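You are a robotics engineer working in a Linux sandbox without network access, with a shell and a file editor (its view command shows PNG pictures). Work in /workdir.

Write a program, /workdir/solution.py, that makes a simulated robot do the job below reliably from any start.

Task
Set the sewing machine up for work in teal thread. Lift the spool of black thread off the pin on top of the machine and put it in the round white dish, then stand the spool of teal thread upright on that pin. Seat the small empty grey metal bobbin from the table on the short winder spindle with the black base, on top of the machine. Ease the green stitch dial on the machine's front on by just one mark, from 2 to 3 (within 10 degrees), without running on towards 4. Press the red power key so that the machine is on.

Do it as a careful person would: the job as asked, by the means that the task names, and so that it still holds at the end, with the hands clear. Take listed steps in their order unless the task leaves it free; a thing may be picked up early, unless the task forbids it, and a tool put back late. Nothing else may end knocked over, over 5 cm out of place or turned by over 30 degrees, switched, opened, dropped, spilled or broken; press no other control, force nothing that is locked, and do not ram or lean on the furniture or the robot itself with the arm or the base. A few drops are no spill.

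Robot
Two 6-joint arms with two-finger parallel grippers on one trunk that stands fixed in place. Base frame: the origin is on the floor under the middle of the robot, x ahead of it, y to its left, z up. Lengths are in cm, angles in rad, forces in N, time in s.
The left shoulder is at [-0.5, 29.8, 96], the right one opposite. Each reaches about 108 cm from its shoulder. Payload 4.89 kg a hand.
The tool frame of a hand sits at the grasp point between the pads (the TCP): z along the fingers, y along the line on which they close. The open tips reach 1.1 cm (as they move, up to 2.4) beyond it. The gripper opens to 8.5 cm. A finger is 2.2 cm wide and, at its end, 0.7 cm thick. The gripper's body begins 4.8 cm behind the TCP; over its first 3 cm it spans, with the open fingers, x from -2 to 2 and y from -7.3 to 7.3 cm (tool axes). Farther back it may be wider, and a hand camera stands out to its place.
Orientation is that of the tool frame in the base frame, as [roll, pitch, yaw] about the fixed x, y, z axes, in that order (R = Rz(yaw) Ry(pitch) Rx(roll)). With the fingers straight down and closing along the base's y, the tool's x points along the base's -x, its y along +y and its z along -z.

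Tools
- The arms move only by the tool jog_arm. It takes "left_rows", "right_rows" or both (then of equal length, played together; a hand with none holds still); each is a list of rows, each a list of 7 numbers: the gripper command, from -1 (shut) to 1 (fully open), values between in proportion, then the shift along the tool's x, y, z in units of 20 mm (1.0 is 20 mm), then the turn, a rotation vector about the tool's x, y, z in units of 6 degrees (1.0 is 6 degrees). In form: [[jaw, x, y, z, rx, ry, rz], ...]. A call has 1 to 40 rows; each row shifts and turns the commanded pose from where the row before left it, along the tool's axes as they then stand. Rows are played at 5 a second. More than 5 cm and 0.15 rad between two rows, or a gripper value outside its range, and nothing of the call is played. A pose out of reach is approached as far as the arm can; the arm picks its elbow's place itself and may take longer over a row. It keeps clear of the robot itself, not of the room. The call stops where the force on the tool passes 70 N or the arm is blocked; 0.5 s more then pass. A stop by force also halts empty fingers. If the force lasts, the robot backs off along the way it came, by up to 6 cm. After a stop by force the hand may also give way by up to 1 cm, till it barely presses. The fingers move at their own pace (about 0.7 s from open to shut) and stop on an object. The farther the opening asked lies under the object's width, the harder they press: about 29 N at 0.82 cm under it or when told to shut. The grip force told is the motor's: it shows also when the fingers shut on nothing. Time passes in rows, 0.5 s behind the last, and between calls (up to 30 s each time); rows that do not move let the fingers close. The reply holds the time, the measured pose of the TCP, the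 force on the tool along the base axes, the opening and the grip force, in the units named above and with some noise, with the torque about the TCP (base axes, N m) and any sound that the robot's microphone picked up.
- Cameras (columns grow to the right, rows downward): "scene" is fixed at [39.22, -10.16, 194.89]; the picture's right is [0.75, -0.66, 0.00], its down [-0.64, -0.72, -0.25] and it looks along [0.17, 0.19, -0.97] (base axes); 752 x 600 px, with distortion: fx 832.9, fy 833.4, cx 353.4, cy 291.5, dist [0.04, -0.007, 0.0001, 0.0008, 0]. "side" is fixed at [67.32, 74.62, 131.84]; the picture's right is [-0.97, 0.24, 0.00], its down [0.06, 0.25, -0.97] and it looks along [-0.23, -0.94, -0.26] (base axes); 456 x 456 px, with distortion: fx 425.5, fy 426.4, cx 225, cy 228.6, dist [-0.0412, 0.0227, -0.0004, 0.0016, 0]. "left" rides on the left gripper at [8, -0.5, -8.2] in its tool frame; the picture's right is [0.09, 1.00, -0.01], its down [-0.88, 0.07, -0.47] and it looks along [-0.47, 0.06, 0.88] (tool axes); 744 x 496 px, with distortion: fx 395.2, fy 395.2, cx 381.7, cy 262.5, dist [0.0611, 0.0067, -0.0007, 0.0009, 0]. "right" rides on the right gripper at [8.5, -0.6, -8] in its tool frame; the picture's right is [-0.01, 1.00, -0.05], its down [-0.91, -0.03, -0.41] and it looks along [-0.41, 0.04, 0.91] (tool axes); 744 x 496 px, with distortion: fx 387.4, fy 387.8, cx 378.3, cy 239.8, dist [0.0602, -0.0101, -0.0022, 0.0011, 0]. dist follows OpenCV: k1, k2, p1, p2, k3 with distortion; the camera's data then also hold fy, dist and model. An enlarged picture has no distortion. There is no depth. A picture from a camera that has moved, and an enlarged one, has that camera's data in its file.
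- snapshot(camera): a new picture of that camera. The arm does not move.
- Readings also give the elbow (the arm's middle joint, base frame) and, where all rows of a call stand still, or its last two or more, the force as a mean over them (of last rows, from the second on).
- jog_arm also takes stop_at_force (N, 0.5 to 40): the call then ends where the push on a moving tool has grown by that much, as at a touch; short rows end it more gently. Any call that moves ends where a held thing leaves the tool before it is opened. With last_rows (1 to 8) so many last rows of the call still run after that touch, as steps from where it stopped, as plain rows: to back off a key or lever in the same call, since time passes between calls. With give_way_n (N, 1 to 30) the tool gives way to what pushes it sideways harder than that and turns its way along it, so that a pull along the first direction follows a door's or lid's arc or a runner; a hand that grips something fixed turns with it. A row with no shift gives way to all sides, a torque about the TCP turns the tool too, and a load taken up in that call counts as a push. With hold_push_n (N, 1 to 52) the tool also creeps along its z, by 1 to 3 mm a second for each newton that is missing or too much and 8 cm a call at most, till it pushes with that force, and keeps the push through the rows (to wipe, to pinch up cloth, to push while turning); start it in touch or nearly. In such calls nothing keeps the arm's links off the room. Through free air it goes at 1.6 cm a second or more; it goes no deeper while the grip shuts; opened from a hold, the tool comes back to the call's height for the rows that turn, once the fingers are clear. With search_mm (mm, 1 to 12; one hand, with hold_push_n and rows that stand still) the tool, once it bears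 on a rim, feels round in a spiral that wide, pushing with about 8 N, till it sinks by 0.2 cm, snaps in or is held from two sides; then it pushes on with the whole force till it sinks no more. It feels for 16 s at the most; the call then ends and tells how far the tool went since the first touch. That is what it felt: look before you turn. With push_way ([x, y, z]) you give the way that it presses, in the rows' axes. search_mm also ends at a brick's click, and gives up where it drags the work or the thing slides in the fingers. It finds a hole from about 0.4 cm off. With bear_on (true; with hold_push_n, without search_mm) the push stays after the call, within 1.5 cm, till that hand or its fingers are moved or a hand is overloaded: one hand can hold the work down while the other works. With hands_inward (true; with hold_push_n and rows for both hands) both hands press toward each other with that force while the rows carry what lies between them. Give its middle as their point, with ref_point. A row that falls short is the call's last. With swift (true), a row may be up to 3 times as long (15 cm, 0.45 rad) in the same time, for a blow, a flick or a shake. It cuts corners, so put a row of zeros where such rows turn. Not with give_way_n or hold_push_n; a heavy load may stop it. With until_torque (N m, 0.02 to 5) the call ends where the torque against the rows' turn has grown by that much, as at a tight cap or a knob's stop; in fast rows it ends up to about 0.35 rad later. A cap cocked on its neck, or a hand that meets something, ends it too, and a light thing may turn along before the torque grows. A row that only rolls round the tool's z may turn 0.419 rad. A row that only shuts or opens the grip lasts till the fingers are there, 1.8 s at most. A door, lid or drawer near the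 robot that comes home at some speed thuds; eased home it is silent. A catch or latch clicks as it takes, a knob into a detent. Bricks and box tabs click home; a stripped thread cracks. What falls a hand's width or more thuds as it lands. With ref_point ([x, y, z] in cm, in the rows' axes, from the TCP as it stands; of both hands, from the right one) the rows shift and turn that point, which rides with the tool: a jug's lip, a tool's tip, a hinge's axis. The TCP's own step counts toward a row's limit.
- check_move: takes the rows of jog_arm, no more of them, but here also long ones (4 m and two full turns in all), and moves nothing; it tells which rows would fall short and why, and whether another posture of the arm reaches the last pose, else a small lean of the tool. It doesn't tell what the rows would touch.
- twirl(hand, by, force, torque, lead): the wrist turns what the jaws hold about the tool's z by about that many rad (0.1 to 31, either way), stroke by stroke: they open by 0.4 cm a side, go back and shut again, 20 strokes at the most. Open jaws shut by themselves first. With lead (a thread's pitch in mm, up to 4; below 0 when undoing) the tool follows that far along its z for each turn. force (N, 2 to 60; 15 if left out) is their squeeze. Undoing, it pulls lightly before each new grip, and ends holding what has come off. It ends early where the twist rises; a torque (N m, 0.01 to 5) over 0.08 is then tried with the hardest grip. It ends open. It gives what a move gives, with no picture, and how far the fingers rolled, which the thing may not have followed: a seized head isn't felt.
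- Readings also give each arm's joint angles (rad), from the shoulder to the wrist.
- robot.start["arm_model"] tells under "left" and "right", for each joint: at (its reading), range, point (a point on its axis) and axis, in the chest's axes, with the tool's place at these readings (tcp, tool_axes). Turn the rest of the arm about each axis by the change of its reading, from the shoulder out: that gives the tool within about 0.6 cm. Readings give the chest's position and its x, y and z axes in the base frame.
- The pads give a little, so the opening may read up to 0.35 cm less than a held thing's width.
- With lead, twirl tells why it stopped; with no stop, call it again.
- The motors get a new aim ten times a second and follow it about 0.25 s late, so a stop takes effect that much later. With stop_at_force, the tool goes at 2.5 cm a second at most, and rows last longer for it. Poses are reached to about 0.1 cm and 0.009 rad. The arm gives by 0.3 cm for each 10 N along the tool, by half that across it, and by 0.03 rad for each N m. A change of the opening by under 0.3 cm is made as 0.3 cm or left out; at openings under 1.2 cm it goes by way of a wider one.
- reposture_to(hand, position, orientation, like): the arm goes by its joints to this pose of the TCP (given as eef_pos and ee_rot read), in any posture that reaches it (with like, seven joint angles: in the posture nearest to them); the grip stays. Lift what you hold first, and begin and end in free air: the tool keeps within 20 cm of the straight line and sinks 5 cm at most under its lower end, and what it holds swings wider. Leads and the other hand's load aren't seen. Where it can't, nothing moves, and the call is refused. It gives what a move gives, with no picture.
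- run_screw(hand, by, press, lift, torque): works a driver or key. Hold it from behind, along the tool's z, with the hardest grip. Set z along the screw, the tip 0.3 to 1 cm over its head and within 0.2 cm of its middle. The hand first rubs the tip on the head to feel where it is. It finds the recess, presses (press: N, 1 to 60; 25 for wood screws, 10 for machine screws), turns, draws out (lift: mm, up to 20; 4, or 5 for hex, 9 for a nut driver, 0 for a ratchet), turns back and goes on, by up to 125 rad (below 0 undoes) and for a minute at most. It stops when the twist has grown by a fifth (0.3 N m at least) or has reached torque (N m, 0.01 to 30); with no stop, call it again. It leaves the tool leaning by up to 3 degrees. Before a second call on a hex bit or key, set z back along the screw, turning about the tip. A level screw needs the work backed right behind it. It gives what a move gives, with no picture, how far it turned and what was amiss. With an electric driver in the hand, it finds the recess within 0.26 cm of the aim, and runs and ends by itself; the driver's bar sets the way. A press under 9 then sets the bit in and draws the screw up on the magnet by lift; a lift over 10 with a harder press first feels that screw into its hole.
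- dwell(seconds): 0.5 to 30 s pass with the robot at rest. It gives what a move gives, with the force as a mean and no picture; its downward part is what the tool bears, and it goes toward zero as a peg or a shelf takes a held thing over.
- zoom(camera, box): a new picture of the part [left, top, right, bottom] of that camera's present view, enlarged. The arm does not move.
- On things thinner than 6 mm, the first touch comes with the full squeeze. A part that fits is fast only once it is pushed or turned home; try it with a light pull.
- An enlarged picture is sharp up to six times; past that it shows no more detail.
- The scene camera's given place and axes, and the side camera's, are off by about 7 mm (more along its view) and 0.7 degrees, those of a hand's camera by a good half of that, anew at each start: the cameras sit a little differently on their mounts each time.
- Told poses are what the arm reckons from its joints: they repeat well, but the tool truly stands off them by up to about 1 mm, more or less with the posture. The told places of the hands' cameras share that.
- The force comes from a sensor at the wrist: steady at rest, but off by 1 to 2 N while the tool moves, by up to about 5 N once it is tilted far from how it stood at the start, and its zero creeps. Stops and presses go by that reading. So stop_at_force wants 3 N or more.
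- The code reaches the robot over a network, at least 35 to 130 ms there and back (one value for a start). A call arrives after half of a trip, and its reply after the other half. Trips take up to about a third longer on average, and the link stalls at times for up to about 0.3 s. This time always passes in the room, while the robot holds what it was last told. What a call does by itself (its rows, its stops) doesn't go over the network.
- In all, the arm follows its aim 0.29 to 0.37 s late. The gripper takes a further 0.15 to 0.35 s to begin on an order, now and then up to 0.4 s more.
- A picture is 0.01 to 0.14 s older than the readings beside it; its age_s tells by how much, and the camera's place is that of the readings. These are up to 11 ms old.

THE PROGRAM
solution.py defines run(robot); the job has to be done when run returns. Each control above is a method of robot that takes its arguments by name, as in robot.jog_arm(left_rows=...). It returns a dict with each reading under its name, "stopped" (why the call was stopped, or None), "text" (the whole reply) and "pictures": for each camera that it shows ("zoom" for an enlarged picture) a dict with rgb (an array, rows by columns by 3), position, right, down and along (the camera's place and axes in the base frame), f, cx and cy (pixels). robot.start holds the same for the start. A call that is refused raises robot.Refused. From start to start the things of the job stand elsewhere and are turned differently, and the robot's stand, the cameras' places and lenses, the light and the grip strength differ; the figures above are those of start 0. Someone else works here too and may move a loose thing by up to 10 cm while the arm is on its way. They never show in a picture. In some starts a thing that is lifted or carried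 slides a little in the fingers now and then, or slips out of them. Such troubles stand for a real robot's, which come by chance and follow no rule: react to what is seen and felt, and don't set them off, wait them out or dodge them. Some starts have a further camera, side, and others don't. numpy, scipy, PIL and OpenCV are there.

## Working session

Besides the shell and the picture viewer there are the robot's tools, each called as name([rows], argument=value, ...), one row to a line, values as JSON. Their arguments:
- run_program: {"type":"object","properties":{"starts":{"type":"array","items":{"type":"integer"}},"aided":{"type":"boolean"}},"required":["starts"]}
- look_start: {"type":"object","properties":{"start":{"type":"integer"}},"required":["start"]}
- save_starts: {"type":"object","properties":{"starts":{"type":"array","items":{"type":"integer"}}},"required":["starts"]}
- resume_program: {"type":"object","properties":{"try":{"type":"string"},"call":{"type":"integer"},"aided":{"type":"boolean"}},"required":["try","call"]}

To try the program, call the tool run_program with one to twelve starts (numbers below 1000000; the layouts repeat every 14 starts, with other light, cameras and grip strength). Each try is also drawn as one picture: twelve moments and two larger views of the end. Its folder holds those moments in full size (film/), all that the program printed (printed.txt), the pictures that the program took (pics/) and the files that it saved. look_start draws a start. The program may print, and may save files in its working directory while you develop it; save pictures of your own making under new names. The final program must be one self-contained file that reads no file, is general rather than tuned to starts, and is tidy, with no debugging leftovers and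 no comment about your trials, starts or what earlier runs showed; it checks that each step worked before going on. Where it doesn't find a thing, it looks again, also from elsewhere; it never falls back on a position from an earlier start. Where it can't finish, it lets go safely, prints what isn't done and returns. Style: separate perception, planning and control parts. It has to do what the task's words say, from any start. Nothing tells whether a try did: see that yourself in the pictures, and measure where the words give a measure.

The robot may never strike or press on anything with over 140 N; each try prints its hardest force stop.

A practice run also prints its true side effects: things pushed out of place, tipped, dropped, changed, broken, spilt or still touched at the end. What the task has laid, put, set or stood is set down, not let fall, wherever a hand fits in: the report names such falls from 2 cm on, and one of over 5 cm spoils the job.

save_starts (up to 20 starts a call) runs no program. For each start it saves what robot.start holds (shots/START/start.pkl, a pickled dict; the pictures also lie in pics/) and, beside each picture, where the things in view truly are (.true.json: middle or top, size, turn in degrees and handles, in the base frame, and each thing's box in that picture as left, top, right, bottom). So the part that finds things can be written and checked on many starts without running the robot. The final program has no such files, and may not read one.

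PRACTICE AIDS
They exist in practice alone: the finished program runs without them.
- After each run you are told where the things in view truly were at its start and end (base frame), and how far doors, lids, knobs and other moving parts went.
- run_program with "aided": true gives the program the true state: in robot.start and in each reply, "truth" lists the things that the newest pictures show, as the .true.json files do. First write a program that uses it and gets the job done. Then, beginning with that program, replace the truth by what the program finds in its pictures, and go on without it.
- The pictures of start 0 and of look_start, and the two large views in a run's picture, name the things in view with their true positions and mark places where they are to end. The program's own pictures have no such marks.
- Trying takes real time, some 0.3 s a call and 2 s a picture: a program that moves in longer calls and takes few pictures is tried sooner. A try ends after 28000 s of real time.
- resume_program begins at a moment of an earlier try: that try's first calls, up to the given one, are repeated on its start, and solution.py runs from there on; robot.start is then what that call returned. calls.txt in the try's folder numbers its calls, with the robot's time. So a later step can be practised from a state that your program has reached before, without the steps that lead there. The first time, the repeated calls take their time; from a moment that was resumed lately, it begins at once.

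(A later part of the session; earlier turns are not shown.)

```bash
cd /workdir && ls && ls src dev && wc -l src/*.py && cat src/00_head.py src/10_view.py
```

```text
dev
pics
runs
shots
solution.py
src
start0
dev:
build.sh
common.py
corr0.pkl
inject.py
lib0.py
m1.png
m2.png
mont.py
rect.py
src_old
stats.py
sub.py
summ.py
survey_tail.py
t1.py
t2.py
t3.py
t4.py
t5.py
t6.py
t7.py
t8.py
t9.py
tail.py

src:
00_head.py
10_view.py
12_find.py
14_cams.py
20_kin.py
22_plan.py
30_arm.py
32_skills.py
40_job.py
  180 src/00_head.py
  277 src/10_view.py
  263 src/12_find.py
   49 src/14_cams.py
   79 src/20_kin.py
  192 src/22_plan.py
   88 src/30_arm.py
  384 src/32_skills.py
   88 src/40_job.py
 1600 total
"""Set a sewing machine up for work in teal thread.

The steps: black spool into the dish, teal spool onto the pin, bobbin onto the
winder spindle, stitch dial from 2 to 3, power on.

The file has five parts: geometry, perception, planning, control and the job.
Lengths are in cm, angles in rad and forces in N; poses are 4 x 4 matrices.
"""
import itertools
from collections import namedtuple
from contextlib import contextmanager, suppress
from dataclasses import dataclass
from functools import cached_property, partial

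import cv2
import numpy as np
from scipy.optimize import least_squares
from scipy.sparse.csgraph import dijkstra
from scipy.spatial.transform import Rotation


class Trouble(Exception):
    """Something was not found, cannot be reached or did not go as planned."""


def call(robot, control, **arguments):
    try:
        return getattr(robot, control)(**arguments)
    except robot.Refused as refusal:
        raise Trouble(f"{control} was refused ({refusal})") from refusal


# =============================================================================
# Geometry
# =============================================================================

X, Y, Z = np.eye(3)
DEG = np.pi / 180


def unit(vectors):
    return vectors / np.maximum(np.linalg.norm(vectors, axis=-1, keepdims=True), 1e-12)


def shift(offset):
    """The pose(s) of a pure shift."""
    offset = np.asarray(offset, float)
    poses = np.tile(np.eye(4), offset.shape[:-1] + (1, 1))
    poses[..., :3, 3] = offset
    return poses


def turn(axis, angle=1.0):
    """The pose(s) of a pure turn about an axis through the origin."""
    vectors = np.multiply.outer(np.nan_to_num(angle), axis)
    poses = shift(np.zeros_like(vectors))
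    matrices = Rotation.from_rotvec(vectors.reshape(-1, 3)).as_matrix()
    poses[..., :3, :3] = matrices.reshape(vectors.shape + (3,))
    return poses


def inverse(pose):
    return np.linalg.inv(pose)


def apply(pose, points):
    """Points of a frame, given in the frame that its pose refers to."""
    return np.asarray(points, float) @ pose[:3, :3].T + pose[:3, 3]


def origin(pose):
    return pose[..., :3, 3]


def turn_vector(pose):
    return Rotation.from_matrix(pose[:3, :3]).as_rotvec()


def apart(first, second):
    """The distance between poses."""
    return np.linalg.norm(origin(first) - origin(second), axis=-1)


def gap(first, second):
    """The distance and the angle between two poses."""
    return apart(first, second), np.linalg.norm(turn_vector(inverse(first) @ second))


def between(first, second, part):
    """The pose that lies a part of the straight way from one pose to another."""
    pose = first @ turn(turn_vector(inverse(first) @ second), part)
    pose[:3, 3] = origin(first) + part * (origin(second) - origin(first))
    return pose


def pose_from_axes(position, x_axis, y_axis, z_axis):
    pose = shift(position)
    pose[:3, :3] = Rotation.from_matrix(np.column_stack([x_axis, y_axis, z_axis])).as_matrix()
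    return pose


def raised(pose, height):
    return shift(height * Z) @ pose


def heading(azimuth, dip):
    """The direction that points at an azimuth and dips below the horizontal."""
    return np.cos(dip) * (np.cos(azimuth) * X + np.sin(azimuth) * Y) - np.sin(dip) * Z


def ring(point, count):
    """A point repeated evenly round the z axis."""
    return turn(Z, np.arange(count) * 2 * np.pi / count)[:, :3, :3] @ point


def angle_about(axis, first, second):
    """The turn about an axis that brings one direction nearest to another."""
    cosine = np.sum(first * second, -1) - (first @ axis) * (second @ axis)
    return np.arctan2(np.cross(first, second) @ axis, cosine)


def wrap(angle, middle=0.0):
    return (angle - middle + np.pi) % (2 * np.pi) - np.pi + middle


def grid(*ranges):
    """All combinations of the values, one to a row."""
    return np.stack(np.meshgrid(*ranges, indexing="ij"), -1).reshape(-1, len(ranges)).astype(float)


def span(reach, step):
    """Even steps from -reach to reach that include zero."""
    count = int(np.ceil(reach / step - 1e-9))
    return np.arange(-count, count + 1) * step


def ramp(values, low, high):
    return np.clip((values - low) / (high - low), 0, 1)


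Drum = namedtuple("Drum", "radius low high")  # a cylinder about the z axis
Box = namedtuple("Box", "low high")           # two opposite corners


def distance_to(solid, points):
    """How far points lie outside a box or a drum; below zero inside it."""
    if isinstance(solid, Drum):
        points = np.stack([np.hypot(points[..., 0], points[..., 1]), points[..., 2]], -1)
        solid = Box((-solid.radius, solid.low), (solid.radius, solid.high))
    beyond = np.maximum(np.array(solid.low) - points, points - np.array(solid.high))
    return np.linalg.norm(np.maximum(beyond, 0), axis=-1) + np.minimum(beyond.max(-1), 0)


def slab_crossing(start, way, low, high):
    """Where the lines start + t * way enter and leave the range from low to high."""
    way = np.where(abs(way) < 1e-9, 1e-9, way)
    first, second = (low - start) / way, (high - start) / way
    return np.minimum(first, second), np.maximum(first, second)


def hidden_by_drum(points, eye, drum, skin=0.012):
    way = eye - points
    enter, leave = slab_crossing(points[:, 2], way[:, 2], drum.low + skin, drum.high - skin)
    length = np.maximum(np.sum(way[:, :2] ** 2, 1), 1e-12)
    nearest = -np.sum(points[:, :2] * way[:, :2], 1) / length
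    outside = (np.sum(points[:, :2] ** 2, 1) - (drum.radius - skin) ** 2) / length
    half = np.sqrt(np.maximum(nearest ** 2 - outside, 0))
    return np.minimum(leave, nearest + half) > np.maximum(np.maximum(enter, nearest - half), 0)


def hidden_by_screens(points, eye, screens):
    """Which points lie behind any of the screens, given as pairs of a pose and a box."""
    hidden = np.zeros(len(points), bool)
    for pose, box in screens:
        start, end = apply(inverse(pose), points), apply(inverse(pose), eye)
        enter, leave = slab_crossing(start, end - start, np.array(box.low), np.array(box.high))
        hidden |= np.minimum(leave.min(1), 1) > np.maximum(enter.max(1), 0)
    return hidden


# =============================================================================
# Perception: pictures, and fitting known shapes to their edges
# =============================================================================

@dataclass(frozen=True)
class Shape:
    """A turned part: drums on a common z axis, and a hole through them."""
    drums: tuple
    bore: float = 0.0

    @property
    def radius(self):
        return max(drum.radius for drum in self.drums)

    @property
    def low(self):
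        return min(drum.low for drum in self.drums)

    @property
    def high(self):
        return max(drum.high for drum in self.drums)

    @property
    def extent(self):
        return np.hypot(self.radius, self.high)

    def scaled(self, size):
        return Shape(tuple(Drum(*(size * np.array(drum))) for drum in self.drums), size * self.bore)

    def outline(self, eye):
        """Points on the edges that show from an eye, and the edges' directions there."""
        spacing = self.radius / 10
        rims = [(drum.radius, z) for drum in self.drums for z in {drum.low, drum.high}]
        rims += [(self.bore, z) for z in {self.low, self.high} if self.bore]
        points, ways = [], []
        for radius, z in rims:
            spokes = ring(X, max(32, int(2 * np.pi * radius / spacing)))
            points.append(radius * spokes + z * Z)
            ways.append(np.cross(Z, spokes))
        distance, bearing = np.hypot(*eye[:2]), np.arctan2(eye[1], eye[0])
        for drum, side in itertools.product(self.drums, (-1, 1)):
            if distance > drum.radius:
                foot = drum.radius * heading(bearing + side * np.arccos(drum.radius / distance), 0)
                count = int((drum.high - drum.low) * distance / np.linalg.norm(eye) / spacing)
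                points.append(foot + np.outer(np.linspace(drum.low, drum.high, count + 2)[1:-1], Z))
                ways.append(np.tile(Z, (count, 1)))
        points, ways = np.vstack(points), np.vstack(ways)
        shown = ~np.any([hidden_by_drum(points, eye, drum) for drum in self.drums], 0)
        return points[shown], ways[shown]


def camera_pose(picture):
    return pose_from_axes(*(picture[key] for key in ("position", "right", "down", "along")))


def sample(image, pixels):
    """An image's values at pixel places of any array shape; zero outside the image."""
    flat = np.clip(pixels, -1e4, 1e4).reshape(-1, 2).astype(np.float32)
    padded = np.pad(flat, ((0, 1024 - len(flat) % 1024), (0, 0))).reshape(-1, 1024, 2)
    values = cv2.remap(image, padded, None, cv2.INTER_LINEAR).reshape((-1,) + image.shape[2:])
    return values[:len(flat)].reshape(pixels.shape[:-1] + image.shape[2:])


def blur(image, sigma):
    return cv2.GaussianBlur(np.asarray(image, np.float32), (0, 0), sigma)


def widen(image, reach):
    """Let the bright patches of an image grow by a reach in pixels, with soft borders."""
    disc = cv2.getStructuringElement(cv2.MORPH_ELLIPSE, (2 * round(reach) + 1,) * 2)
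    return blur(cv2.dilate(blur(image, 1.5), disc), reach / 2)


class View:
    """A picture freed of distortion, its camera's pose, and the screens that hide things in it."""

    def __init__(self, picture, correction=np.eye(4), screens=()):
        self.size = np.array(picture["rgb"].shape[1::-1])
        self.lens = np.array([[picture["f"], 0, picture["cx"]],
                              [0, picture.get("fy", picture["f"]), picture["cy"]], [0, 0, 1]], float)
        places, _ = cv2.initUndistortRectifyMap(
            self.lens, np.array(picture.get("dist", np.zeros(5)), float), None, self.lens,
            self.size.tolist(), cv2.CV_32FC2)
        self.rgb = cv2.remap(np.asarray(picture["rgb"], np.float32), places, None,
                             cv2.INTER_CUBIC, borderMode=cv2.BORDER_REPLICATE).clip(0, 255)
        self.pose = camera_pose(picture) @ correction
        self.eye = origin(self.pose)
        self.projection = self.lens @ inverse(self.pose)[:3]
        self.screens = screens
        self.fields = {}

    def project(self, points):
        scaled = apply(self.projection, points)
        return scaled[..., :2] / np.maximum(scaled[..., 2:], 1e-3)

    def scale(self, point):
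        """Pixels to a cm at a point."""
        return self.lens[0, 0] / max(apply(self.projection, point)[2], 1.0)

    def shows(self, points):
        pixels = self.project(points)
        inside = np.all((pixels > 2) & (pixels < self.size - 3), -1)
        return inside & ~hidden_by_screens(points, self.eye, self.screens)

    def colours(self, points):
        return sample(self.smooth, self.project(points))

    @cached_property
    def white(self):
        return np.percentile(self.rgb[::4, ::4], 85, axis=(0, 1)).astype(np.float32)

    @cached_property
    def smooth(self):
        return blur(self.rgb, 1.0)

    @cached_property
    def slopes(self):
        return [cv2.Sobel(self.smooth, cv2.CV_32F, dx, 1 - dx, scale=1 / 8) for dx in (1, 0)]

    @cached_property
    def grain(self):
        """The slope from which on an edge stands out of the picture's noise."""
        across, down = self.slopes
        steepness = np.sqrt(np.mean(across ** 2 + down ** 2, 2))
        return max(0.6, 3.0 * float(np.percentile(steepness, 35)))

    @cached_property
    def edges(self):
        """Thin edges as vectors at twice their normal's angle, so that their sign drops out."""
        across, down = self.slopes
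        doubled = np.dstack([np.mean(across ** 2 - down ** 2, 2), np.mean(2 * across * down, 2)])
        power = np.linalg.norm(doubled, axis=2)
        angle = np.arctan2(doubled[..., 1], doubled[..., 0]) / 2
        normals = np.dstack([np.cos(angle), np.sin(angle)])
        pixels = np.dstack(np.meshgrid(*map(np.arange, self.size)))
        crest = (power >= sample(power, pixels + normals)) & (power > sample(power, pixels - normals))
        return doubled * (crest * power / (power ** 2 + self.grain ** 4))[..., None]

    def edge_field(self, width):
        """The edges spread over a width in pixels, 1 on a clear edge."""
        sigma = 2 ** (round(2 * np.log2(np.clip(width, 0.8, 16))) / 2)
        if sigma not in self.fields:
            self.fields[sigma] = blur(self.edges, sigma) * float(np.sqrt(2 * np.pi) * sigma)
        return self.fields[sigma]

    def trace(self, shape, pose):
        """A shape's edge points, in its own frame, and their normals in the picture."""
        points, ways = shape.outline(apply(inverse(pose), self.eye))
        along = unit(self.project(apply(pose, points + 0.01 * ways)) - self.project(apply(pose, points)))
        return points, along[:, ::-1] * (1, -1)

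    def nearest_edges(self, pixels, normals, reach):
        """How far along each normal the likeliest edge lies (pixels); NaN where there is none."""
        steps = span(reach + 1, 0.5)
        places = pixels[:, None] + steps[:, None] * normals[:, None]
        across, down = (sample(slope, places) for slope in self.slopes)
        outward = across * normals[:, :1, None] + down * normals[:, 1:, None]
        steep = np.sqrt(np.mean(outward ** 2, 2))
        square_on = steep ** 2 > 0.75 * np.mean(across ** 2 + down ** 2, 2)
        before, at, after = steep[:, :-2], steep[:, 1:-1], steep[:, 2:]
        peak = (at >= before) & (at > after) & (at > self.grain) & square_on[:, 1:-1]
        offsets = steps[1:-1] + 0.25 * peak * (after - before) / np.maximum(2 * at - before - after, 1e-6)
        merit = (peak & (abs(offsets) <= reach)) * at / (at + 2 * self.grain)
        merit = merit * np.exp(-(offsets / reach) ** 2)
        rows, best = np.arange(len(pixels)), merit.argmax(1)
        return np.where(merit[rows, best] > 0, offsets[rows, best], np.nan)


def search(view, shape, poses, offsets, step, keep, least=0.0):
    """Of the poses, each shifted by the offsets, the few whose outlines lie best on edges."""
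    found = []
    for pose in poses:
        points, normals = view.trace(shape, pose)
        field = view.edge_field(0.6 * step * view.scale(origin(pose)))
        x, y = normals[::2].T.astype(np.float32)
        edges = sample(field, view.project(apply(pose, points[::2]) + offsets[:, None]))
        scores = np.clip(edges[..., 0] * (x * x - y * y) + edges[..., 1] * 2 * x * y, -0.2, 1).mean(1)
        for _ in range(keep):
            best = scores.argmax()
            found.append((scores[best], shift(offsets[best]) @ pose))
            scores[np.linalg.norm(offsets - offsets[best], axis=1) < 2.5 * step] = -1
    found.sort(key=lambda entry: -entry[0])
    return [pose for score, pose in found[:keep] if score > least]


Fit = namedtuple("Fit", "pose quality camera")
NO_FIT = Fit(np.eye(4), 0.0, np.eye(4))
GOOD_FIT, FAIR_FIT, POOR_FIT = 0.55, 0.4, 0.3


def refine(view, shape, place, spread, reach):
    """Fit a shape to the edges within reach of its outline.

    place(values) gives the shape's pose, and spread tells how far each value may
    stray from zero. The quality is the part of the outline that ends on an edge.
    """
    spread = np.asarray(spread, float)
    values = np.zeros(len(spread))
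    scale = view.scale(origin(place(values)))
    close = max(0.022 * shape.radius, 1.1 / scale)

    def match(width):
        pose = place(values)
        points, normals = view.trace(shape, pose)
        pixels, shown = view.project(apply(pose, points)), view.shows(apply(pose, points))
        offsets = view.nearest_edges(pixels, normals, width * scale)
        met = shown & np.isfinite(offsets)
        targets = np.sum(pixels * normals, 1) + offsets
        return points[met], normals[met], targets[met], met.sum() / max(shown.sum(), 0.6 * len(met), 1)

    def misses(trial):
        return (np.sum(view.project(apply(place(trial), points)) * normals, 1) - targets) / scale

    for width in np.geomspace(max(reach, 2 * close), 1.5 * close, 5):
        points, normals, targets, _ = match(width)
        for _ in range(3):
            miss = misses(values)
            slopes = np.column_stack([(misses(values + step) - miss) / 1e-4
                                      for step in 1e-4 * np.eye(len(values))])
            weighted = slopes.T / (1 + (3 * miss / width) ** 2) / width ** 2
            values -= np.linalg.solve(weighted @ slopes + np.diag(spread ** -2),
                                      weighted @ miss + values / spread ** 2)
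    return Fit(place(values), match(close)[3], view.pose)


def best_fit(fits):
    return max(fits, key=lambda fit: fit.quality, default=NO_FIT)


def locate(view, shape, poses, reach, lean=1e-5):
    """Find a shape within reach of any of some poses; its size tells its distance.

    lean is how far its axis may be expected to stray from theirs.
    """
    def settle(start):
        def place(values):
            return shift(values[:3]) @ start @ turn((*values[3:], 0))
        return refine(view, shape, place, (1, 1, 1, lean, lean), 2 * step)

    step = shape.radius / 10
    ray = unit(origin(poses[0]) - view.eye)
    across = unit(np.cross(view.pose[:3, 1], ray))
    offsets = grid(span(reach, step), span(reach, step)) @ np.array([across, np.cross(ray, across)])
    trials = [shift(depth * ray) @ pose for pose in poses for depth in span(reach - 0.3, 0.8)]
    return best_fit(map(settle, search(view, shape, trials, offsets, step, keep=4)))


def corrected(fit, correction):
    """A fit as it comes out once its camera's pose is corrected."""
    camera = fit.camera @ correction
    return Fit(camera @ inverse(fit.camera) @ fit.pose, fit.quality, camera)


def triangulate(fits):
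    """From fits in several views: a thing's place, its size against the shape's, and the misses."""
    rows, values = [[0, 0, 0, 1]], [1]
    for fit in fits:
        ray = origin(fit.pose - fit.camera)
        trust = np.eye(3) - 0.7 * np.outer(unit(ray), unit(ray))
        rows.extend(trust @ np.column_stack([np.eye(3), -ray]))
        values.extend(trust @ origin(fit.camera))
    solution = np.linalg.lstsq(rows, values, rcond=None)[0]
    return solution[:3], solution[3], (rows @ solution - values)[1:]


def camera_correction(series):
    """The change to the camera's pose under which each series of fits meets in one point."""
    def correction(values):
        return shift(values[:3]) @ turn(values[3:])

    def misses(values):
        trial, prior = correction(values), values * np.repeat((0.02, 1.0), 3)
        spreads = [triangulate([corrected(fit, trial) for fit in fits])[2] for fits in series]
        return np.concatenate([*spreads, prior])

    return correction(least_squares(misses, np.zeros(6), loss="soft_l1", f_scale=0.03).x)
```

```bash
cd /workdir && cat src/12_find.py src/14_cams.py
```

```text
# =============================================================================
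# Perception: the things of the job
# =============================================================================

@dataclass(frozen=True, eq=False)
class Thing:
    """How a thing looks, the room that it takes, and how high it bears what is put on it."""
    name: str
    shape: Shape
    bulk: Drum
    colour: str = ""
    floor: float = 0.0


def reel(name, colour, radius, height, flange, core, bore):
    """Two flanges on a core, with the origin in the middle."""
    half = height / 2
    drums = (Drum(radius, -half, flange - half), Drum(core, flange - half, half - flange),
             Drum(radius, half - flange, half))
    return Thing(name, Shape(drums, bore), Drum(radius, -half, half), colour)


SPOOL = dict(radius=1.54, height=5.0, flange=0.3, core=1.41, bore=0.41)
BLACK_SPOOL = reel("black spool", "dark", **SPOOL)
TEAL_SPOOL = reel("teal spool", "teal", **SPOOL)
BOBBIN = reel("bobbin", "", radius=1.02, height=1.15, flange=0.125, core=0.43, bore=0.31)
REELS = (BLACK_SPOOL, TEAL_SPOOL, BOBBIN)
DISH = Thing("dish", Shape((Drum(6.0, 3.6, 3.6),)), Drum(6.3, 0, 3.8), "light", floor=0.7)
WINDER = Thing("winder spindle", Shape((Drum(1.185, -0.43, 0),)), Drum(1.2, 0, 1.7))
PIN = Thing("spool pin", Shape((Drum(1.68, -0.15, 0),)), Drum(1.2, 0, 5.0))
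DIAL = Thing("stitch dial", Shape((Drum(2.4, 0.1, 0.6),)), Drum(2.5, 0, 2.02))
POWER_KEY = Thing("power key", Shape((Drum(0.92, 0, 0.58),)), Drum(1.0, 0, 0.65))

# The machine's frame: the origin lies where the winder spindle leaves its base,
# x points from the front to the back, y toward the needle and z up.
FACING_FRONT = turn(Y, -90 * DEG)
MACHINE_PARTS = {WINDER: np.eye(4),
                 PIN: shift((2.5, 8.0, 0.17)),
                 DIAL: shift((-6.3, -0.2, -6.64)) @ FACING_FRONT,
                 POWER_KEY: shift((-6.3, -3.3, -15.24)) @ FACING_FRONT}
TABLE = Box((-50, -35, -30), (30, 60, -27.43))
MACHINE_BODY = (Box((-8.5, -6.5, -30), (8.5, 32.5, -20.1)),    # bed
                Box((-6.3, -6.3, -21), (6.3, 5.3, -0.45)),     # pillar
                Box((-4.6, 5.3, -8.5), (4.9, 20.5, 0.0)),      # arm
                Box((-5.4, 20.3, -14.0), (5.6, 29.5, 0.5)),    # head
                Box((-3.6, -9.1, -9.9), (4.2, -6.3, -2.0)))    # handwheel
DIAL_FACE, DIAL_RIDGE = 1.1, 0.8  # how far the face stands out, and how thick the ridge on it is
DIAL_MARKS = {1: -90 * DEG, 2: -30 * DEG, 3: 30 * DEG, 4: 90 * DEG}  # clockwise from the top


class Scene:
    """What is known of the work place: the poses and the measured shapes of its things."""

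    def __init__(self):
        self.machine = None
        self.poses = {}
        self.shapes = {}
        self.hints = {}  # where to look first for things whose poses are no longer known
        self.snags = []  # poses of the hand in which the fingers met something unforeseen

    def place_machine(self, pose):
        self.machine = pose
        self.poses.update({part: pose @ place for part, place in MACHINE_PARTS.items()})

    def screens(self):
        return [(self.machine, box) for box in MACHINE_BODY if self.machine is not None]

    def shape(self, thing):
        return self.shapes.get(thing, thing.shape)

    def seat(self, thing, holder):
        """The pose of a reel that stands in the dish, on the pin or on the spindle."""
        return raised(shift(origin(self.poses[holder])), holder.floor - self.shape(thing).low)

    def is_seated(self, thing, holder):
        pose = self.poses[thing]
        x, y, z = origin(pose - self.seat(thing, holder))
        if holder is DISH:
            return np.hypot(x, y) < 3.0 and z < 1.0
        return np.hypot(x, y) < 0.35 and abs(z) < 0.2 and abs(pose[2, 2]) > np.cos(10 * DEG)

    def is_taken(self, pose, thing):
        """Whether something else is known to be at a pose that is in question for a reel."""
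        others = [other for other in REELS if other is not thing and other in self.poses]
        return any(apart(pose, self.poses[other]) < 2 for other in others)

    def lose(self, thing, point):
        """Forget a thing's pose, but note the spot under the point where it last was."""
        spot = apply(inverse(self.machine), point)
        tops = [box.high[2] for box in MACHINE_BODY
                if box.high[2] < spot[2] and distance_to(box, np.append(spot[:2], box.high[2])) <= 0]
        self.hints[thing] = apply(self.machine, (*spot[:2], max(tops, default=TABLE.high[2]) + 1))
        self.poses.pop(thing, None)

    def holder_of(self, thing):
        """The dish, pin or spindle that a reel is in or on, if any."""
        for holder in (PIN, WINDER, DISH):
            if holder in self.poses:
                middle = origin(inverse(self.poses[holder]) @ self.poses[thing])
                if distance_to(holder.bulk, middle) < 0.7:
                    return holder
        return None


def colour_classes(rgb, white):
    """How well colours fit each name, from 0 to 1, given the picture's white."""
    red, green, blue = np.moveaxis((rgb + 3) / (white + 3), -1, 0)
    level = (red + green + blue) / 3
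    cool, leafy = (green - red) / (green + red), (green - blue) / (green + blue)
    return {"light": ramp(level, 0.45, 0.65) * ramp(abs(cool), 0.09, 0.05),
            "dark": ramp(level, 0.42, 0.28) * ramp(abs(cool), 0.3, 0.2),
            "green": ramp(cool, 0.04, 0.1) * ramp(leafy, -0.04, -0.01) * ramp(level, 0.2, 0.3),
            "teal": ramp(cool, 0.15, 0.3) * ramp(abs(leafy), 0.25, 0.15),
            "red": ramp(cool, -0.12, -0.25)}


def share_of(view, colour, points):
    """The share of the points that have a colour; a half where none of them shows."""
    points = points[view.shows(points)]
    return colour_classes(view.colours(points), view.white)[colour].mean() if len(points) else 0.5


def machine_swatches():
    """Patches of the machine's surface as (colour, points, outward normal, weight)."""
    return [("green", grid((-4.2, 0, 4.2), (21.3, 25, 28.7), [0.4]), Z, 2),
            ("green", grid([-5.2], (21.5, 28.5), (-12.5, -7, -1.5)), -X, 1),
            ("green", grid((-1, 0.3, 1.6), [-7.6], [-2.3]), Z, 1),
            ("green", grid([-7.3], (-1.4, 1), (-7.8, -5.4)), -X, 1),
            ("light", grid((-3, 0, 3), (13, 19), [0]), Z, 1),
            ("light", grid((-4.5, 4.5), (-4.5, 3.5), [-0.45]), Z, 1),
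            ("light", grid([-6.3], (-4, 3.5), (-12.5, -2.5)), -X, 1),
            ("light", grid([-4.6], (8, 19), (-7, -1.5)), -X, 1),
            ("light", ring(2.2 * X - 0.45 * Z, 8), Z, 1),
            ("dark", ring(0.75 * X, 6), Z, 2),
            ("red", grid([-6.9], [-3.3], [-15.2]), -X, 1)]


def find_machine(views):
    """The machine's rough pose: the one for which its colours match the pictures best."""
    maps = [colour_classes(view.smooth, view.white) for view in views]
    by_chance = {"light": 0.9, "dark": 0.3, "green": 0.3, "red": 0.1}

    def poses_of(states):
        return shift(states[..., :3]) @ turn(Z, states[..., 3]) @ shift(-9 * Y)

    def score(states, softness):
        poses, total = poses_of(states), np.zeros(len(states))
        for view, classes in zip(views, maps):
            reach = min(softness * view.scale(states[:, :3].mean(0)), 20)
            soft = {name: widen(classes[name], reach) - chance for name, chance in by_chance.items()}
            for colour, points, normal, weight in machine_swatches():
                placed = points @ poses[:, :3, :3].swapaxes(1, 2) + origin(poses)[:, None]
                facing = np.sum(poses[:, :3, :3] @ normal * unit(view.eye - placed[:, 0]), 1)
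                match = sample(soft[colour], view.project(placed)).mean(1)
                total += weight * ramp(facing, 0, 0.2) * match
        return total

    states = grid(np.arange(40, 100, 3), span(45, 3), np.arange(90, 123, 3), span(36, 9) * DEG)
    for step in (1.5, 0.8, 0.4):
        best = states[np.argsort(-score(states, step))[:int(150 * step)]]
        states = (best[:, None] + grid(*[span(step, step)] * 4) * (1, 1, 1, 3 * DEG)).reshape(-1, 4)
        states = np.unique(states.round(4), axis=0)
    scores = score(states, 0.3)
    if scores.max() < 5:
        raise Trouble("the sewing machine does not show")
    return poses_of(states[scores.argmax()])


def machine_through(winder, pin):
    """The machine's pose from the place of its winder and a point on its spool pin."""
    return shift(winder) @ turn(Z, angle_about(Z, origin(MACHINE_PARTS[PIN]), pin - winder))


def resting_spots(machine, middle, reach, step):
    """Spots on the table and on the machine within reach of a point, patch by patch."""
    around = apply(inverse(machine), middle) * (1, 1, 0) + grid(span(reach, step), span(reach, step), [0])
    for top in (TABLE, *MACHINE_BODY[:-1]):
        spots = around + top.high[2] * Z
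        spots = spots[distance_to(top, spots) < 1e-6]
        spots = spots[np.all([distance_to(box, spots + 0.1 * Z) > 0 for box in MACHINE_BODY], 0)]
        patches = np.floor(spots[:, :2] / 8) @ (1000, 1)
        for patch in np.unique(patches):
            yield apply(machine, spots[patches == patch])


def resting_poses(thing, lying):
    """The ways in which a thing rests on a spot; a dish's pose is stretched to its size."""
    if thing is DISH:
        return [np.diag([size, size, size, 1]) for size in 1 + span(0.15, 0.05)]
    if lying:
        return list(shift(thing.shape.radius * Z) @ turn(Z, np.arange(0, 180, 12) * DEG) @ FACING_FRONT)
    return [shift(-thing.shape.low * Z)]


def refine_resting(view, thing, pose, reach):
    """Fit a thing that rests on a level top."""
    def place(values):
        if thing is DISH:
            return shift((*values[:2], 0)) @ pose @ np.diag([1 + values[2]] * 3 + [1])
        return shift((*values[:2], 0)) @ pose @ turn(pose[2, :3], values[2])
    return refine(view, thing.shape, place, (1, 1, 0.3), reach)


def likeness(view, thing, pose):
    """How well the colours round a pose suit a loose thing, from 0 to 1."""
    shape, eye = thing.shape, apply(inverse(pose), view.eye)
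    surroundings = origin(pose) + ring((shape.radius + 2) * X, 16)
    fit = 0.65 + 0.35 * ramp(share_of(view, "light", surroundings), 0.0, 0.3)
    if thing is DISH:
        inside = np.vstack([ring(part * shape.radius * X + shape.high * Z, 12) for part in (0.5, 0.8)])
        return fit * ramp(share_of(view, thing.colour, apply(pose, inside)), 0.3, 0.7)
    face, core = np.sign(eye[2]) * shape.high * Z, shape.drums[1]
    thread = core.radius * unit(eye * (1, 1, 0)) + np.outer(np.linspace(-0.7, 0.7, 15), face)
    thread = thread[~hidden_by_drum(thread, eye, shape.drums[2 if eye[2] > 0 else 0])]
    pixels = view.project(apply(pose, thread))
    if thing.colour and len(pixels) and np.linalg.norm(pixels[0] - pixels[-1]) > 3:
        return fit * (0.2 + 0.8 * ramp(share_of(view, thing.colour, apply(pose, thread)), 0.05, 0.5))
    hole, flange = (np.median(view.colours(apply(pose, ring(radius * X + face, 8))))
                    for radius in (0.3 * shape.bore, 0.65 * shape.radius))
    hollow = ramp(hole / (flange + 1), 0.95, 0.8) if abs(unit(eye - face)[2]) > 0.5 else 1
    return fit * (0.6 + 0.4 * hollow) * (0.8 if thing.colour else 1)


def find_resting(view, thing, scene, middle, reach, lying):
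    """Candidates for a loose thing within reach of a point, the likeliest first."""
    step, fits = min(thing.shape.radius / 5, 0.3), []
    for spots in resting_spots(scene.machine, middle, reach, step):
        if not view.shows(spots[::7] + Z).any():
            continue
        if thing in REELS and DISH in scene.poses:
            in_dish = distance_to(DISH.bulk, apply(inverse(scene.poses[DISH]), spots + Z)) < 0
            spots[in_dish] += DISH.floor * Z
        centre = spots.mean(0)
        poses = [shift(centre) @ pose for pose in resting_poses(thing, lying)]
        for start in search(view, thing.shape, poses, spots - centre, step, keep=2, least=0.2):
            fit = refine_resting(view, thing, start, 1.5 * step)
            fits.append(fit._replace(quality=fit.quality * likeness(view, thing, fit.pose)))
    fits.sort(key=lambda fit: -fit.quality)
    return [fit for i, fit in enumerate(fits) if all(apart(fit.pose, other.pose) > 1.5 for other in fits[:i])]


def pointer_angle(view, dial):
    """Where the white line on the dial's ridge points, clockwise from the top."""
    angles = span(180, 1) * DEG
    strip = grid((1.2, 1.4, 1.6, 1.8, 2.0), (-0.26, 0, 0.26), [DIAL.bulk.high])
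    red = view.colours(np.array([apply(pose, strip) for pose in dial @ turn(Z, -angles)]))[..., 0]
    left, line, right = np.moveaxis(red.reshape(len(angles), -1, 3), 2, 0)
    contrast = np.median((line - np.maximum(left, right)) / (line + 10), 1)
    if contrast.max() < 0.1:
        raise Trouble("the dial's pointer does not show")
    peak = angles[contrast.argmax()]
    weights = np.maximum(contrast - contrast.max() / 2, 0) * (abs(angles - peak) < 10 * DEG)
    return np.average(angles, weights=weights)


def lamp_glow(view, machine):
    """How bright the bed is by the needle, where the machine's lamp shines, against its other end."""
    def brightness(along):
        spots = grid((-5, -3.5, -2), along, [MACHINE_BODY[0].high[2]])
        return np.median(view.colours(apply(machine, spots)))
    return brightness((17.5, 19, 20.5)) / (brightness((7, 8, 9)) + 1)


class Cameras:
    """Takes the pictures; those of the working hand come with its corrected camera pose."""

    SHARPEST_ZOOM = 6

    def __init__(self, robot, arm, scene):
        self.robot, self.arm, self.scene = robot, arm, scene
        self.first = View(robot.start["pictures"][arm.side])
        self.mount = inverse(arm.pose) @ self.first.pose
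        self.correction = np.eye(4)

    def hand_view(self, picture):
        fingers = [(self.arm.pose, box) for box in finger_boxes(self.arm.width)]
        return View(picture, self.correction, self.scene.screens() + fingers)

    def snapshot(self, camera):
        return call(self.robot, "snapshot", camera=camera)["pictures"][camera]

    def other(self, camera):
        return View(self.snapshot(camera), screens=self.scene.screens())

    def wide(self):
        return self.hand_view(self.snapshot(self.arm.side))

    def rim(self, tool, point, radius):
        """The pixels at which the rim of a ball round a point shows from a pose of the hand."""
        local = apply(inverse(tool @ self.mount @ self.correction), point)
        return self.first.project(apply(self.first.pose, local + ring(radius * X, 8)))

    def backed_off(self, tool, point, radius):
        """A pose of the hand, drawn back on a level till a ball below it is in the picture."""
        poses = shift(np.outer(np.arange(0, 14, 2), unit(tool[:3, 0] * (1, 1, 0)))) @ tool
        return next((pose for pose in poses if self.rim(pose, point, radius)[:, 1].min() > 0), tool)

    def close_up(self, point, radius):
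        """An enlarged picture of a ball round a point."""
        size, rim = self.first.size, self.rim(self.arm.pose, point, radius)
        part = np.clip(1.15 * max(np.ptp(rim, axis=0) / size), 1 / self.SHARPEST_ZOOM, 1)
        corner = np.clip(rim.mean(0) - part * size / 2, 0, (1 - part) * size)
        box = [int(value) for value in (*corner, *(corner + part * size))]
        return self.hand_view(call(self.robot, "zoom", camera=self.arm.side, box=box)["pictures"]["zoom"])

    def measure(self, thing, poses, reach, lean=1e-5):
        """Fit a thing in a close-up, within reach of any of the poses."""
        shape = self.scene.shape(thing)
        view = self.close_up(origin(poses[0]), shape.extent + reach)
        return locate(view, shape, poses, reach, lean)
```

```bash
cd /workdir && cat src/20_kin.py src/22_plan.py
```

```text
# =============================================================================
# Planning: the arms
# =============================================================================

class Kinematics:
    """One arm: a pan joint, three parallel joints and a wrist with two crossing axes."""

    LIMIT_MARGIN = 0.08
    LEAST_BEND = 0.35  # keeps the elbow and the wrist away from their straight postures

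    def __init__(self, model, chest):
        self.used = [i for i, axis in enumerate(model["axis"]) if any(axis)]
        self.limits = np.array(model["range"], float)[self.used]
        self.points = apply(chest, np.array(model["point"])[self.used])
        self.axes = unit(np.array(model["axis"])[self.used] @ chest[:3, :3].T)
        tool = chest @ pose_from_axes(model["tcp"], *model["tool_axes"])
        to_zero = self.links(-np.array(model["at"])[self.used])
        self.points = np.array([apply(link, point) for link, point in zip(to_zero, self.points)])
        self.axes = np.array([link[:3, :3] @ axis for link, axis in zip(to_zero, self.axes)])
        self.tool = to_zero[-1] @ tool
        # The last joint's point is moved to where the wrist's two axes cross.
        self.points[5] += self.axes[5] * ((self.points[4] - self.points[5]) @ self.axes[5])

    def joint(self, index, angle):
        point = self.points[index]
        return shift(point) @ turn(self.axes[index], angle) @ shift(-point)

    def links(self, angles):
        """How each link has moved from the zero posture."""
        steps = (self.joint(i, angles[..., i]) for i in range(6))
        return list(itertools.accumulate(steps, np.matmul))

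    def forward(self, angles):
        return self.links(angles)[-1] @ self.tool

    def solve(self, tools):
        """Joint angles (elbow up) for an array of tool poses; NaN where out of reach."""
        points, axes = self.points, self.axes
        across = axes[1]
        moved = tools @ inverse(self.tool)
        wrist = moved[:, :3, :3] @ points[5] + origin(moved) - points[0]
        sine = (points[5] - points[0]) @ across / np.linalg.norm(np.cross(axes[0], wrist), axis=1)
        ahead = np.sign(np.cross(across, axes[0]) @ X)
        pan = wrap(angle_about(axes[0], across, wrist) + ahead * np.arccos(np.clip(sine, -1, 1)))

        moved = self.joint(0, -pan) @ moved
        roll_axis = moved[:, :3, :3] @ axes[5]
        swing = np.arccos(np.clip(roll_axis @ across * np.sign(axes[5] @ across), -1, 1))
        pitch = angle_about(across, turn(axes[4], swing)[:, :3, :3] @ axes[5], roll_axis)
        rest = turn(axes[4], -swing) @ turn(across, -pitch) @ moved
        roll = angle_about(axes[5], axes[4], rest[:, :3, :3] @ axes[4])

        moved = moved @ self.joint(5, -roll) @ self.joint(4, -swing)
        in_plane = np.eye(3) - np.outer(across, across)
        reach = (moved[:, :3, :3] @ points[3] + origin(moved) - points[1]) @ in_plane
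        upper, fore = (points[2] - points[1]) @ in_plane, (points[3] - points[2]) @ in_plane
        cosine = (np.sum(reach ** 2, 1) - upper @ upper - fore @ fore) / (2 * upper @ fore)
        elbow = np.arccos(np.clip(cosine, -1, 1))
        lift = angle_about(across, upper + turn(axes[2], elbow)[:, :3, :3] @ fore, reach)
        nod = (pitch - lift - elbow * np.sign(axes[2] @ across)) * np.sign(axes[3] @ across)

        angles = np.column_stack([pan, lift, elbow, wrap(nod, self.limits[3].mean()), swing, roll])
        inside = np.minimum(angles - self.limits[:, 0], self.limits[:, 1] - angles).min(1)
        bend = np.minimum(elbow, np.minimum(swing, np.pi - swing))
        angles[(inside < self.LIMIT_MARGIN) | (bend < self.LEAST_BEND) | (abs(sine) > 0.75)] = np.nan
        return angles

    def spheres(self, angles):
        """Spheres that cover the forearm and the wrist: centres for each posture, and radii."""
        links = self.links(angles)
        elbow, first, second, third = (
            links[i][:, :3, :3] @ self.points[i] + origin(links[i]) for i in range(2, 6))
        tubes = [(elbow, first, np.linspace(0.2, 1.0, 9)),
                 (first, second, np.linspace(-0.17, 1.0, 5)),
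                 (second, third, np.linspace(-0.22, 0.7, 4))]
        centres = np.stack([a + part * (b - a) for a, b, parts in tubes for part in parts], 1)
        return centres, np.full(centres.shape[1], 4.6)


# =============================================================================
# Planning: keeping clear, and choosing views, grasps and ways
# =============================================================================

FULL_OPENING = 8.5
FINGER_SIDE = 1.1  # half of a finger's width
HOVER = 7.5        # the height over a grasp or a seat from which the hand goes straight down
BACK_OF_TABLE = Box((24, -60, -30), (60, 80, -8))  # kept out of, in the machine's frame

# How a reel is held by its top flange: the opening before the grasp, the fingers' best
# tilt from the reel's axis, and places for the flange's middle between the pads, best first.
Handling = namedtuple("Handling", "opening tilt pinches")
SPOOL_HANDLING = Handling(5.0, 30 * DEG, ((-0.2, 0, 1.0), (-0.2, 0, 1.6)))
HANDLING = {BLACK_SPOOL: SPOOL_HANDLING, TEAL_SPOOL: SPOOL_HANDLING,
            BOBBIN: Handling(3.6, 15 * DEG, ((0.2, 0, 1.75), (0.4, 0, 1.85), (-0.3, 0, 2.05)))}


def tip_reach(opening):
    """How far the fingertips reach beyond the tool point."""
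    return 2.4 - 1.3 * (max(opening, 0) / FULL_OPENING) ** 2.7


def finger_boxes(opening):
    """Boxes round the two fingers and their linkage, in the tool's frame."""
    tip, pad, side = tip_reach(opening) + 0.05, opening / 2 - 0.03, FINGER_SIDE + 0.05
    return [Box((-side, pad, -5), (side, pad + 1.5, tip)), Box((-side, -pad - 1.5, -5), (side, -pad, tip)),
            Box((-1.9, -7, -10), (1.9, 7, tip - 4.2))]


def finger_spheres(opening):
    """Rows of x, y, z and radius that cover the fingers, in the tool's frame."""
    tip, pad = tip_reach(opening), opening / 2
    one = np.vstack([grid((-FINGER_SIDE, FINGER_SIDE), (pad, pad + 0.7), [tip], [0]),
                     grid((-0.4, 0.4), [pad + 0.7], tip - np.array([1.3, 2.4, 3.5]), [0.7])])
    return np.vstack([one, one * (1, -1, 1, 1)])


def hand_spheres(opening, camera):
    """Rows of x, y, z and radius that cover the hand behind the fingers, with its camera."""
    tip, pad = tip_reach(opening), opening / 2
    one = np.array([(0, pad + 1.9, tip - 5.1, 1.4), (0, 4.3 + 0.22 * pad, -6.4 - 0.56 * pad, 1.6),
                    (0, 2.2, -7.2, 2.3), (0, 2.2, -9.5, 2.3)])
    fittings = [(-3.8, 0, -10.3, 2.1), (5.5, 0, -10.5, 1.7), (*apply(camera, -1.2 * Z), 2.0)]
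    return np.vstack([one, one * (1, -1, 1, 1), fittings, grid([0], [0], np.linspace(-13.5, -26, 5), [4.1])])


def pointing(azimuth, tilt):
    """The orientation(s) with the fingers tilted from straight down toward an azimuth."""
    return turn(Z, azimuth) @ turn(Y, np.pi - tilt)


def rest_pose(side, height):
    """A hand's place aside of the work, from which its camera overlooks the table."""
    outward = 1 if side == "left" else -1
    return shift((36, 44 * outward, height)) @ pointing(-55 * DEG * outward, 25 * DEG)


def aligned(tool, grip, seat):
    """The pose nearest to a tool pose in which the reel that it grips stands on a seat."""
    upright = turn(np.cross((tool @ grip)[:3, 2], Z)) @ tool
    return shift(origin(seat) - origin(upright @ grip)) @ upright


Choice = namedtuple("Choice", "cost tool")


def required(choice, purpose):
    if np.isinf(choice.cost):
        raise Trouble(f"the hand cannot get to {purpose}")
    return choice.tool


class Planner:
    """Chooses poses and ways for one arm that keep it clear of what the scene holds."""

    JOINT_LEVERS = np.array([60, 60, 40, 25, 25, 12])  # about how far each joint moves the hand
    DETOURS = ((6, 0), (16, 0), (28, 0), (8, 10), (24, 12), (40, 15))  # up, and toward the shoulder

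    def __init__(self, kinematics, camera, scene, rest, other_rest):
        self.kinematics, self.camera, self.scene, self.rest = kinematics, camera, scene, rest
        self.other_hand = (other_rest, Box((-10, -15, -35), (15, 15, 3)))

    def room(self, centres, radii, without):
        """For each posture, how far its spheres stay from all solids but the named things."""
        scene = self.scene
        solids = [(scene.machine, box) for box in (TABLE, BACK_OF_TABLE, *MACHINE_BODY)]
        solids += [(pose, thing.bulk) for thing, pose in scene.poses.items() if thing not in without]
        return np.min([distance_to(solid, apply(inverse(pose), centres)) - radii
                       for pose, solid in solids + [self.other_hand]], axis=(0, 2))

    def clearances(self, angles, opening, without=(), load=()):
        """For each posture, the room round the fingers with their load, and round the rest."""
        def placed(spheres):
            return spheres[:, :3] @ tools[:, :3, :3].swapaxes(1, 2) + origin(tools)[:, None], spheres[:, 3]

        tools = self.kinematics.forward(angles)
        fingers = placed(np.vstack([finger_spheres(opening), *load]))
        hand, arm = placed(hand_spheres(opening, self.camera)), self.kinematics.spheres(angles)
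        camera_to_arm = np.linalg.norm(origin(tools @ self.camera)[:, None] - arm[0], axis=2) - arm[1] - 2
        bulk = np.minimum(self.room(*hand, without), self.room(*arm, without))
        return self.room(*fingers, without), np.minimum(bulk, camera_to_arm.min(1))

    def costs(self, tools, opening, without=()):
        """How crowded and strained each pose is; infinite where it cannot be taken."""
        angles = self.kinematics.solve(tools)
        fingers, bulk = self.clearances(np.nan_to_num(angles), opening, without)
        _, _, elbow, _, swing, roll = angles.T
        strain = 2 * (swing - np.pi / 2) ** 2 + 0.2 * roll ** 2 + 8 * np.maximum(0.9 - elbow, 0) ** 2
        cost = strain + 0.5 * np.maximum(4.5 - bulk, 0) ** 2
        return np.where(np.isfinite(cost) & (fingers > 0.08) & (bulk > 0.8), cost, np.inf)

    @staticmethod
    def cheapest(tools, costs):
        return Choice(costs.min(), tools[costs.argmin()])

    def view_pose(self, point, way, distance, opening):
        """A pose from which the hand's camera looks at a point, about along a way."""
        azimuths, tilts = grid(span(180, 15), np.arange(-20, 70, 10)).T * DEG
        tools = shift(point) @ pointing(azimuths, tilts) @ shift(-apply(self.camera, distance * Z))
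        eyes = origin(tools @ self.camera)
        costs = self.costs(tools, opening) + 60 * (1 - unit(point - eyes) @ way)
        fingers, _ = self.clearances(np.nan_to_num(self.kinematics.solve(tools)), opening)
        costs[(fingers < 3) | hidden_by_screens(eyes, point, self.scene.screens())] = np.inf
        return self.cheapest(tools, costs)

    def holding_pose(self, thing, grip, pose, holder=None):
        """The best pose of the hand that has a reel, held with a grip, at a pose."""
        tools = pose @ turn(Z, span(180, 10) * DEG) @ inverse(grip)
        opening, without = HANDLING[thing].opening, (thing, holder)
        costs = sum(self.costs(raised(tools, height), opening, without) for height in (0, HOVER))
        for snag in self.scene.snags:
            costs += 40 * (apart(tools, snag) < 5) * (tools[:, :3, 1] @ snag[:3, 1]) ** 8
        return self.cheapest(tools, costs + 100 * abs(tools[:, 2, 1]))

    def grasp(self, thing, target):
        """A grasp of a reel with which it can be lifted and then stood on a target."""
        handling, flange = HANDLING[thing], self.scene.shape(thing).drums[-1]
        pose, seat = self.scene.poses[thing], self.scene.seat(thing, target)
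        ends = [end for end in (pose, pose @ turn(X, np.pi)) if end[2, 2] > -0.5]
        holder, choices = self.scene.holder_of(thing), []
        for tilt, (rank, pinch) in itertools.product(np.arange(0, 60, 5) * DEG, enumerate(handling.pinches)):
            grip = shift(pinch) @ turn(Y, tilt - np.pi) @ shift(-(flange.low + flange.high) / 2 * Z)
            cost = self.holding_pose(thing, grip, seat, target).cost + 4 * rank
            cost += 30 * (tilt - handling.tilt) ** 2
            takes = (self.holding_pose(thing, grip, end, holder) for end in ends if np.isfinite(cost))
            choices += [Choice(cost + take.cost, take.tool) for take in takes]
        return min(choices, key=lambda choice: choice.cost, default=Choice(np.inf, None))

    def dial_grasp(self, first, last, opening):
        """The hand's pose on the dial's ridge, in the dial's own frame, for a turn between angles."""
        leans = np.arange(0, 35, 5) * DEG
        tips = shift(np.outer(DIAL_FACE + FINGER_SIDE * np.sin(leans), Z))
        grasps = tips @ turn(Y, np.pi + leans) @ shift(-tip_reach(DIAL_RIDGE) * Z)
        costs = sum(self.costs(self.scene.poses[DIAL] @ turn(Z, -angle) @ grasps, opening, [DIAL])
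                    for angle in np.linspace(first, last, 3))
        return self.cheapest(grasps, costs + 30 * leans ** 2)

    def key_press(self):
        """The pose in which the upper edge of the shut fingertips touches the power key."""
        face = apply(self.scene.poses[POWER_KEY], POWER_KEY.bulk.high * Z)
        tilts = np.arange(40, 75, 5) * DEG
        ahead = angle_about(Z, X, self.scene.machine[:3, 0])
        tools = shift(face) @ pointing(ahead, tilts) @ shift(FINGER_SIDE * X - tip_reach(0) * Z)
        return self.cheapest(tools, self.costs(tools, 0, [POWER_KEY]) + 30 * (tilts - 60 * DEG) ** 2)

    def route(self, angles, goal, opening, load=()):
        """Postures that lead from the present one to a pose, well clear of everything."""
        start, shoulder = self.kinematics.forward(angles), self.kinematics.points[0]
        stops = [goal, self.rest]
        for end, (up, back) in itertools.product((start, goal), self.DETOURS):
            stops.append(shift(up * Z + back * unit((shoulder - origin(end)) * (1, 1, 0))) @ end)
        nodes = np.vstack([angles, self.kinematics.solve(np.array(stops))])
        if np.isnan(nodes[1, 0]):
            raise Trouble("a pose lies out of reach")
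        nodes = nodes[np.isfinite(nodes[:, 0])]
        least = min(1.5, np.min(self.clearances(nodes[:2], opening, load=load)) - 0.3)
        costs = np.zeros((len(nodes), len(nodes)))
        for first, second in itertools.combinations(range(len(nodes)), 2):
            length = np.linalg.norm((nodes[first] - nodes[second]) * self.JOINT_LEVERS)
            postures = np.linspace(nodes[first], nodes[second], int(length / 2) + 2)
            room = np.minimum(*self.clearances(postures, opening, load=load))
            if room.min() > least:
                costs[first, second] = 3 + length * (1 + np.mean(np.maximum(5 - room, 0) ** 2))
        total, before = dijkstra(costs, directed=False, indices=1, return_predecessors=True)
        if np.isinf(total[0]):
            raise Trouble("there is no clear way for the arm")
        order = [0]
        while order[-1] != 1:
            order.append(before[order[-1]])
        return nodes[order]
```

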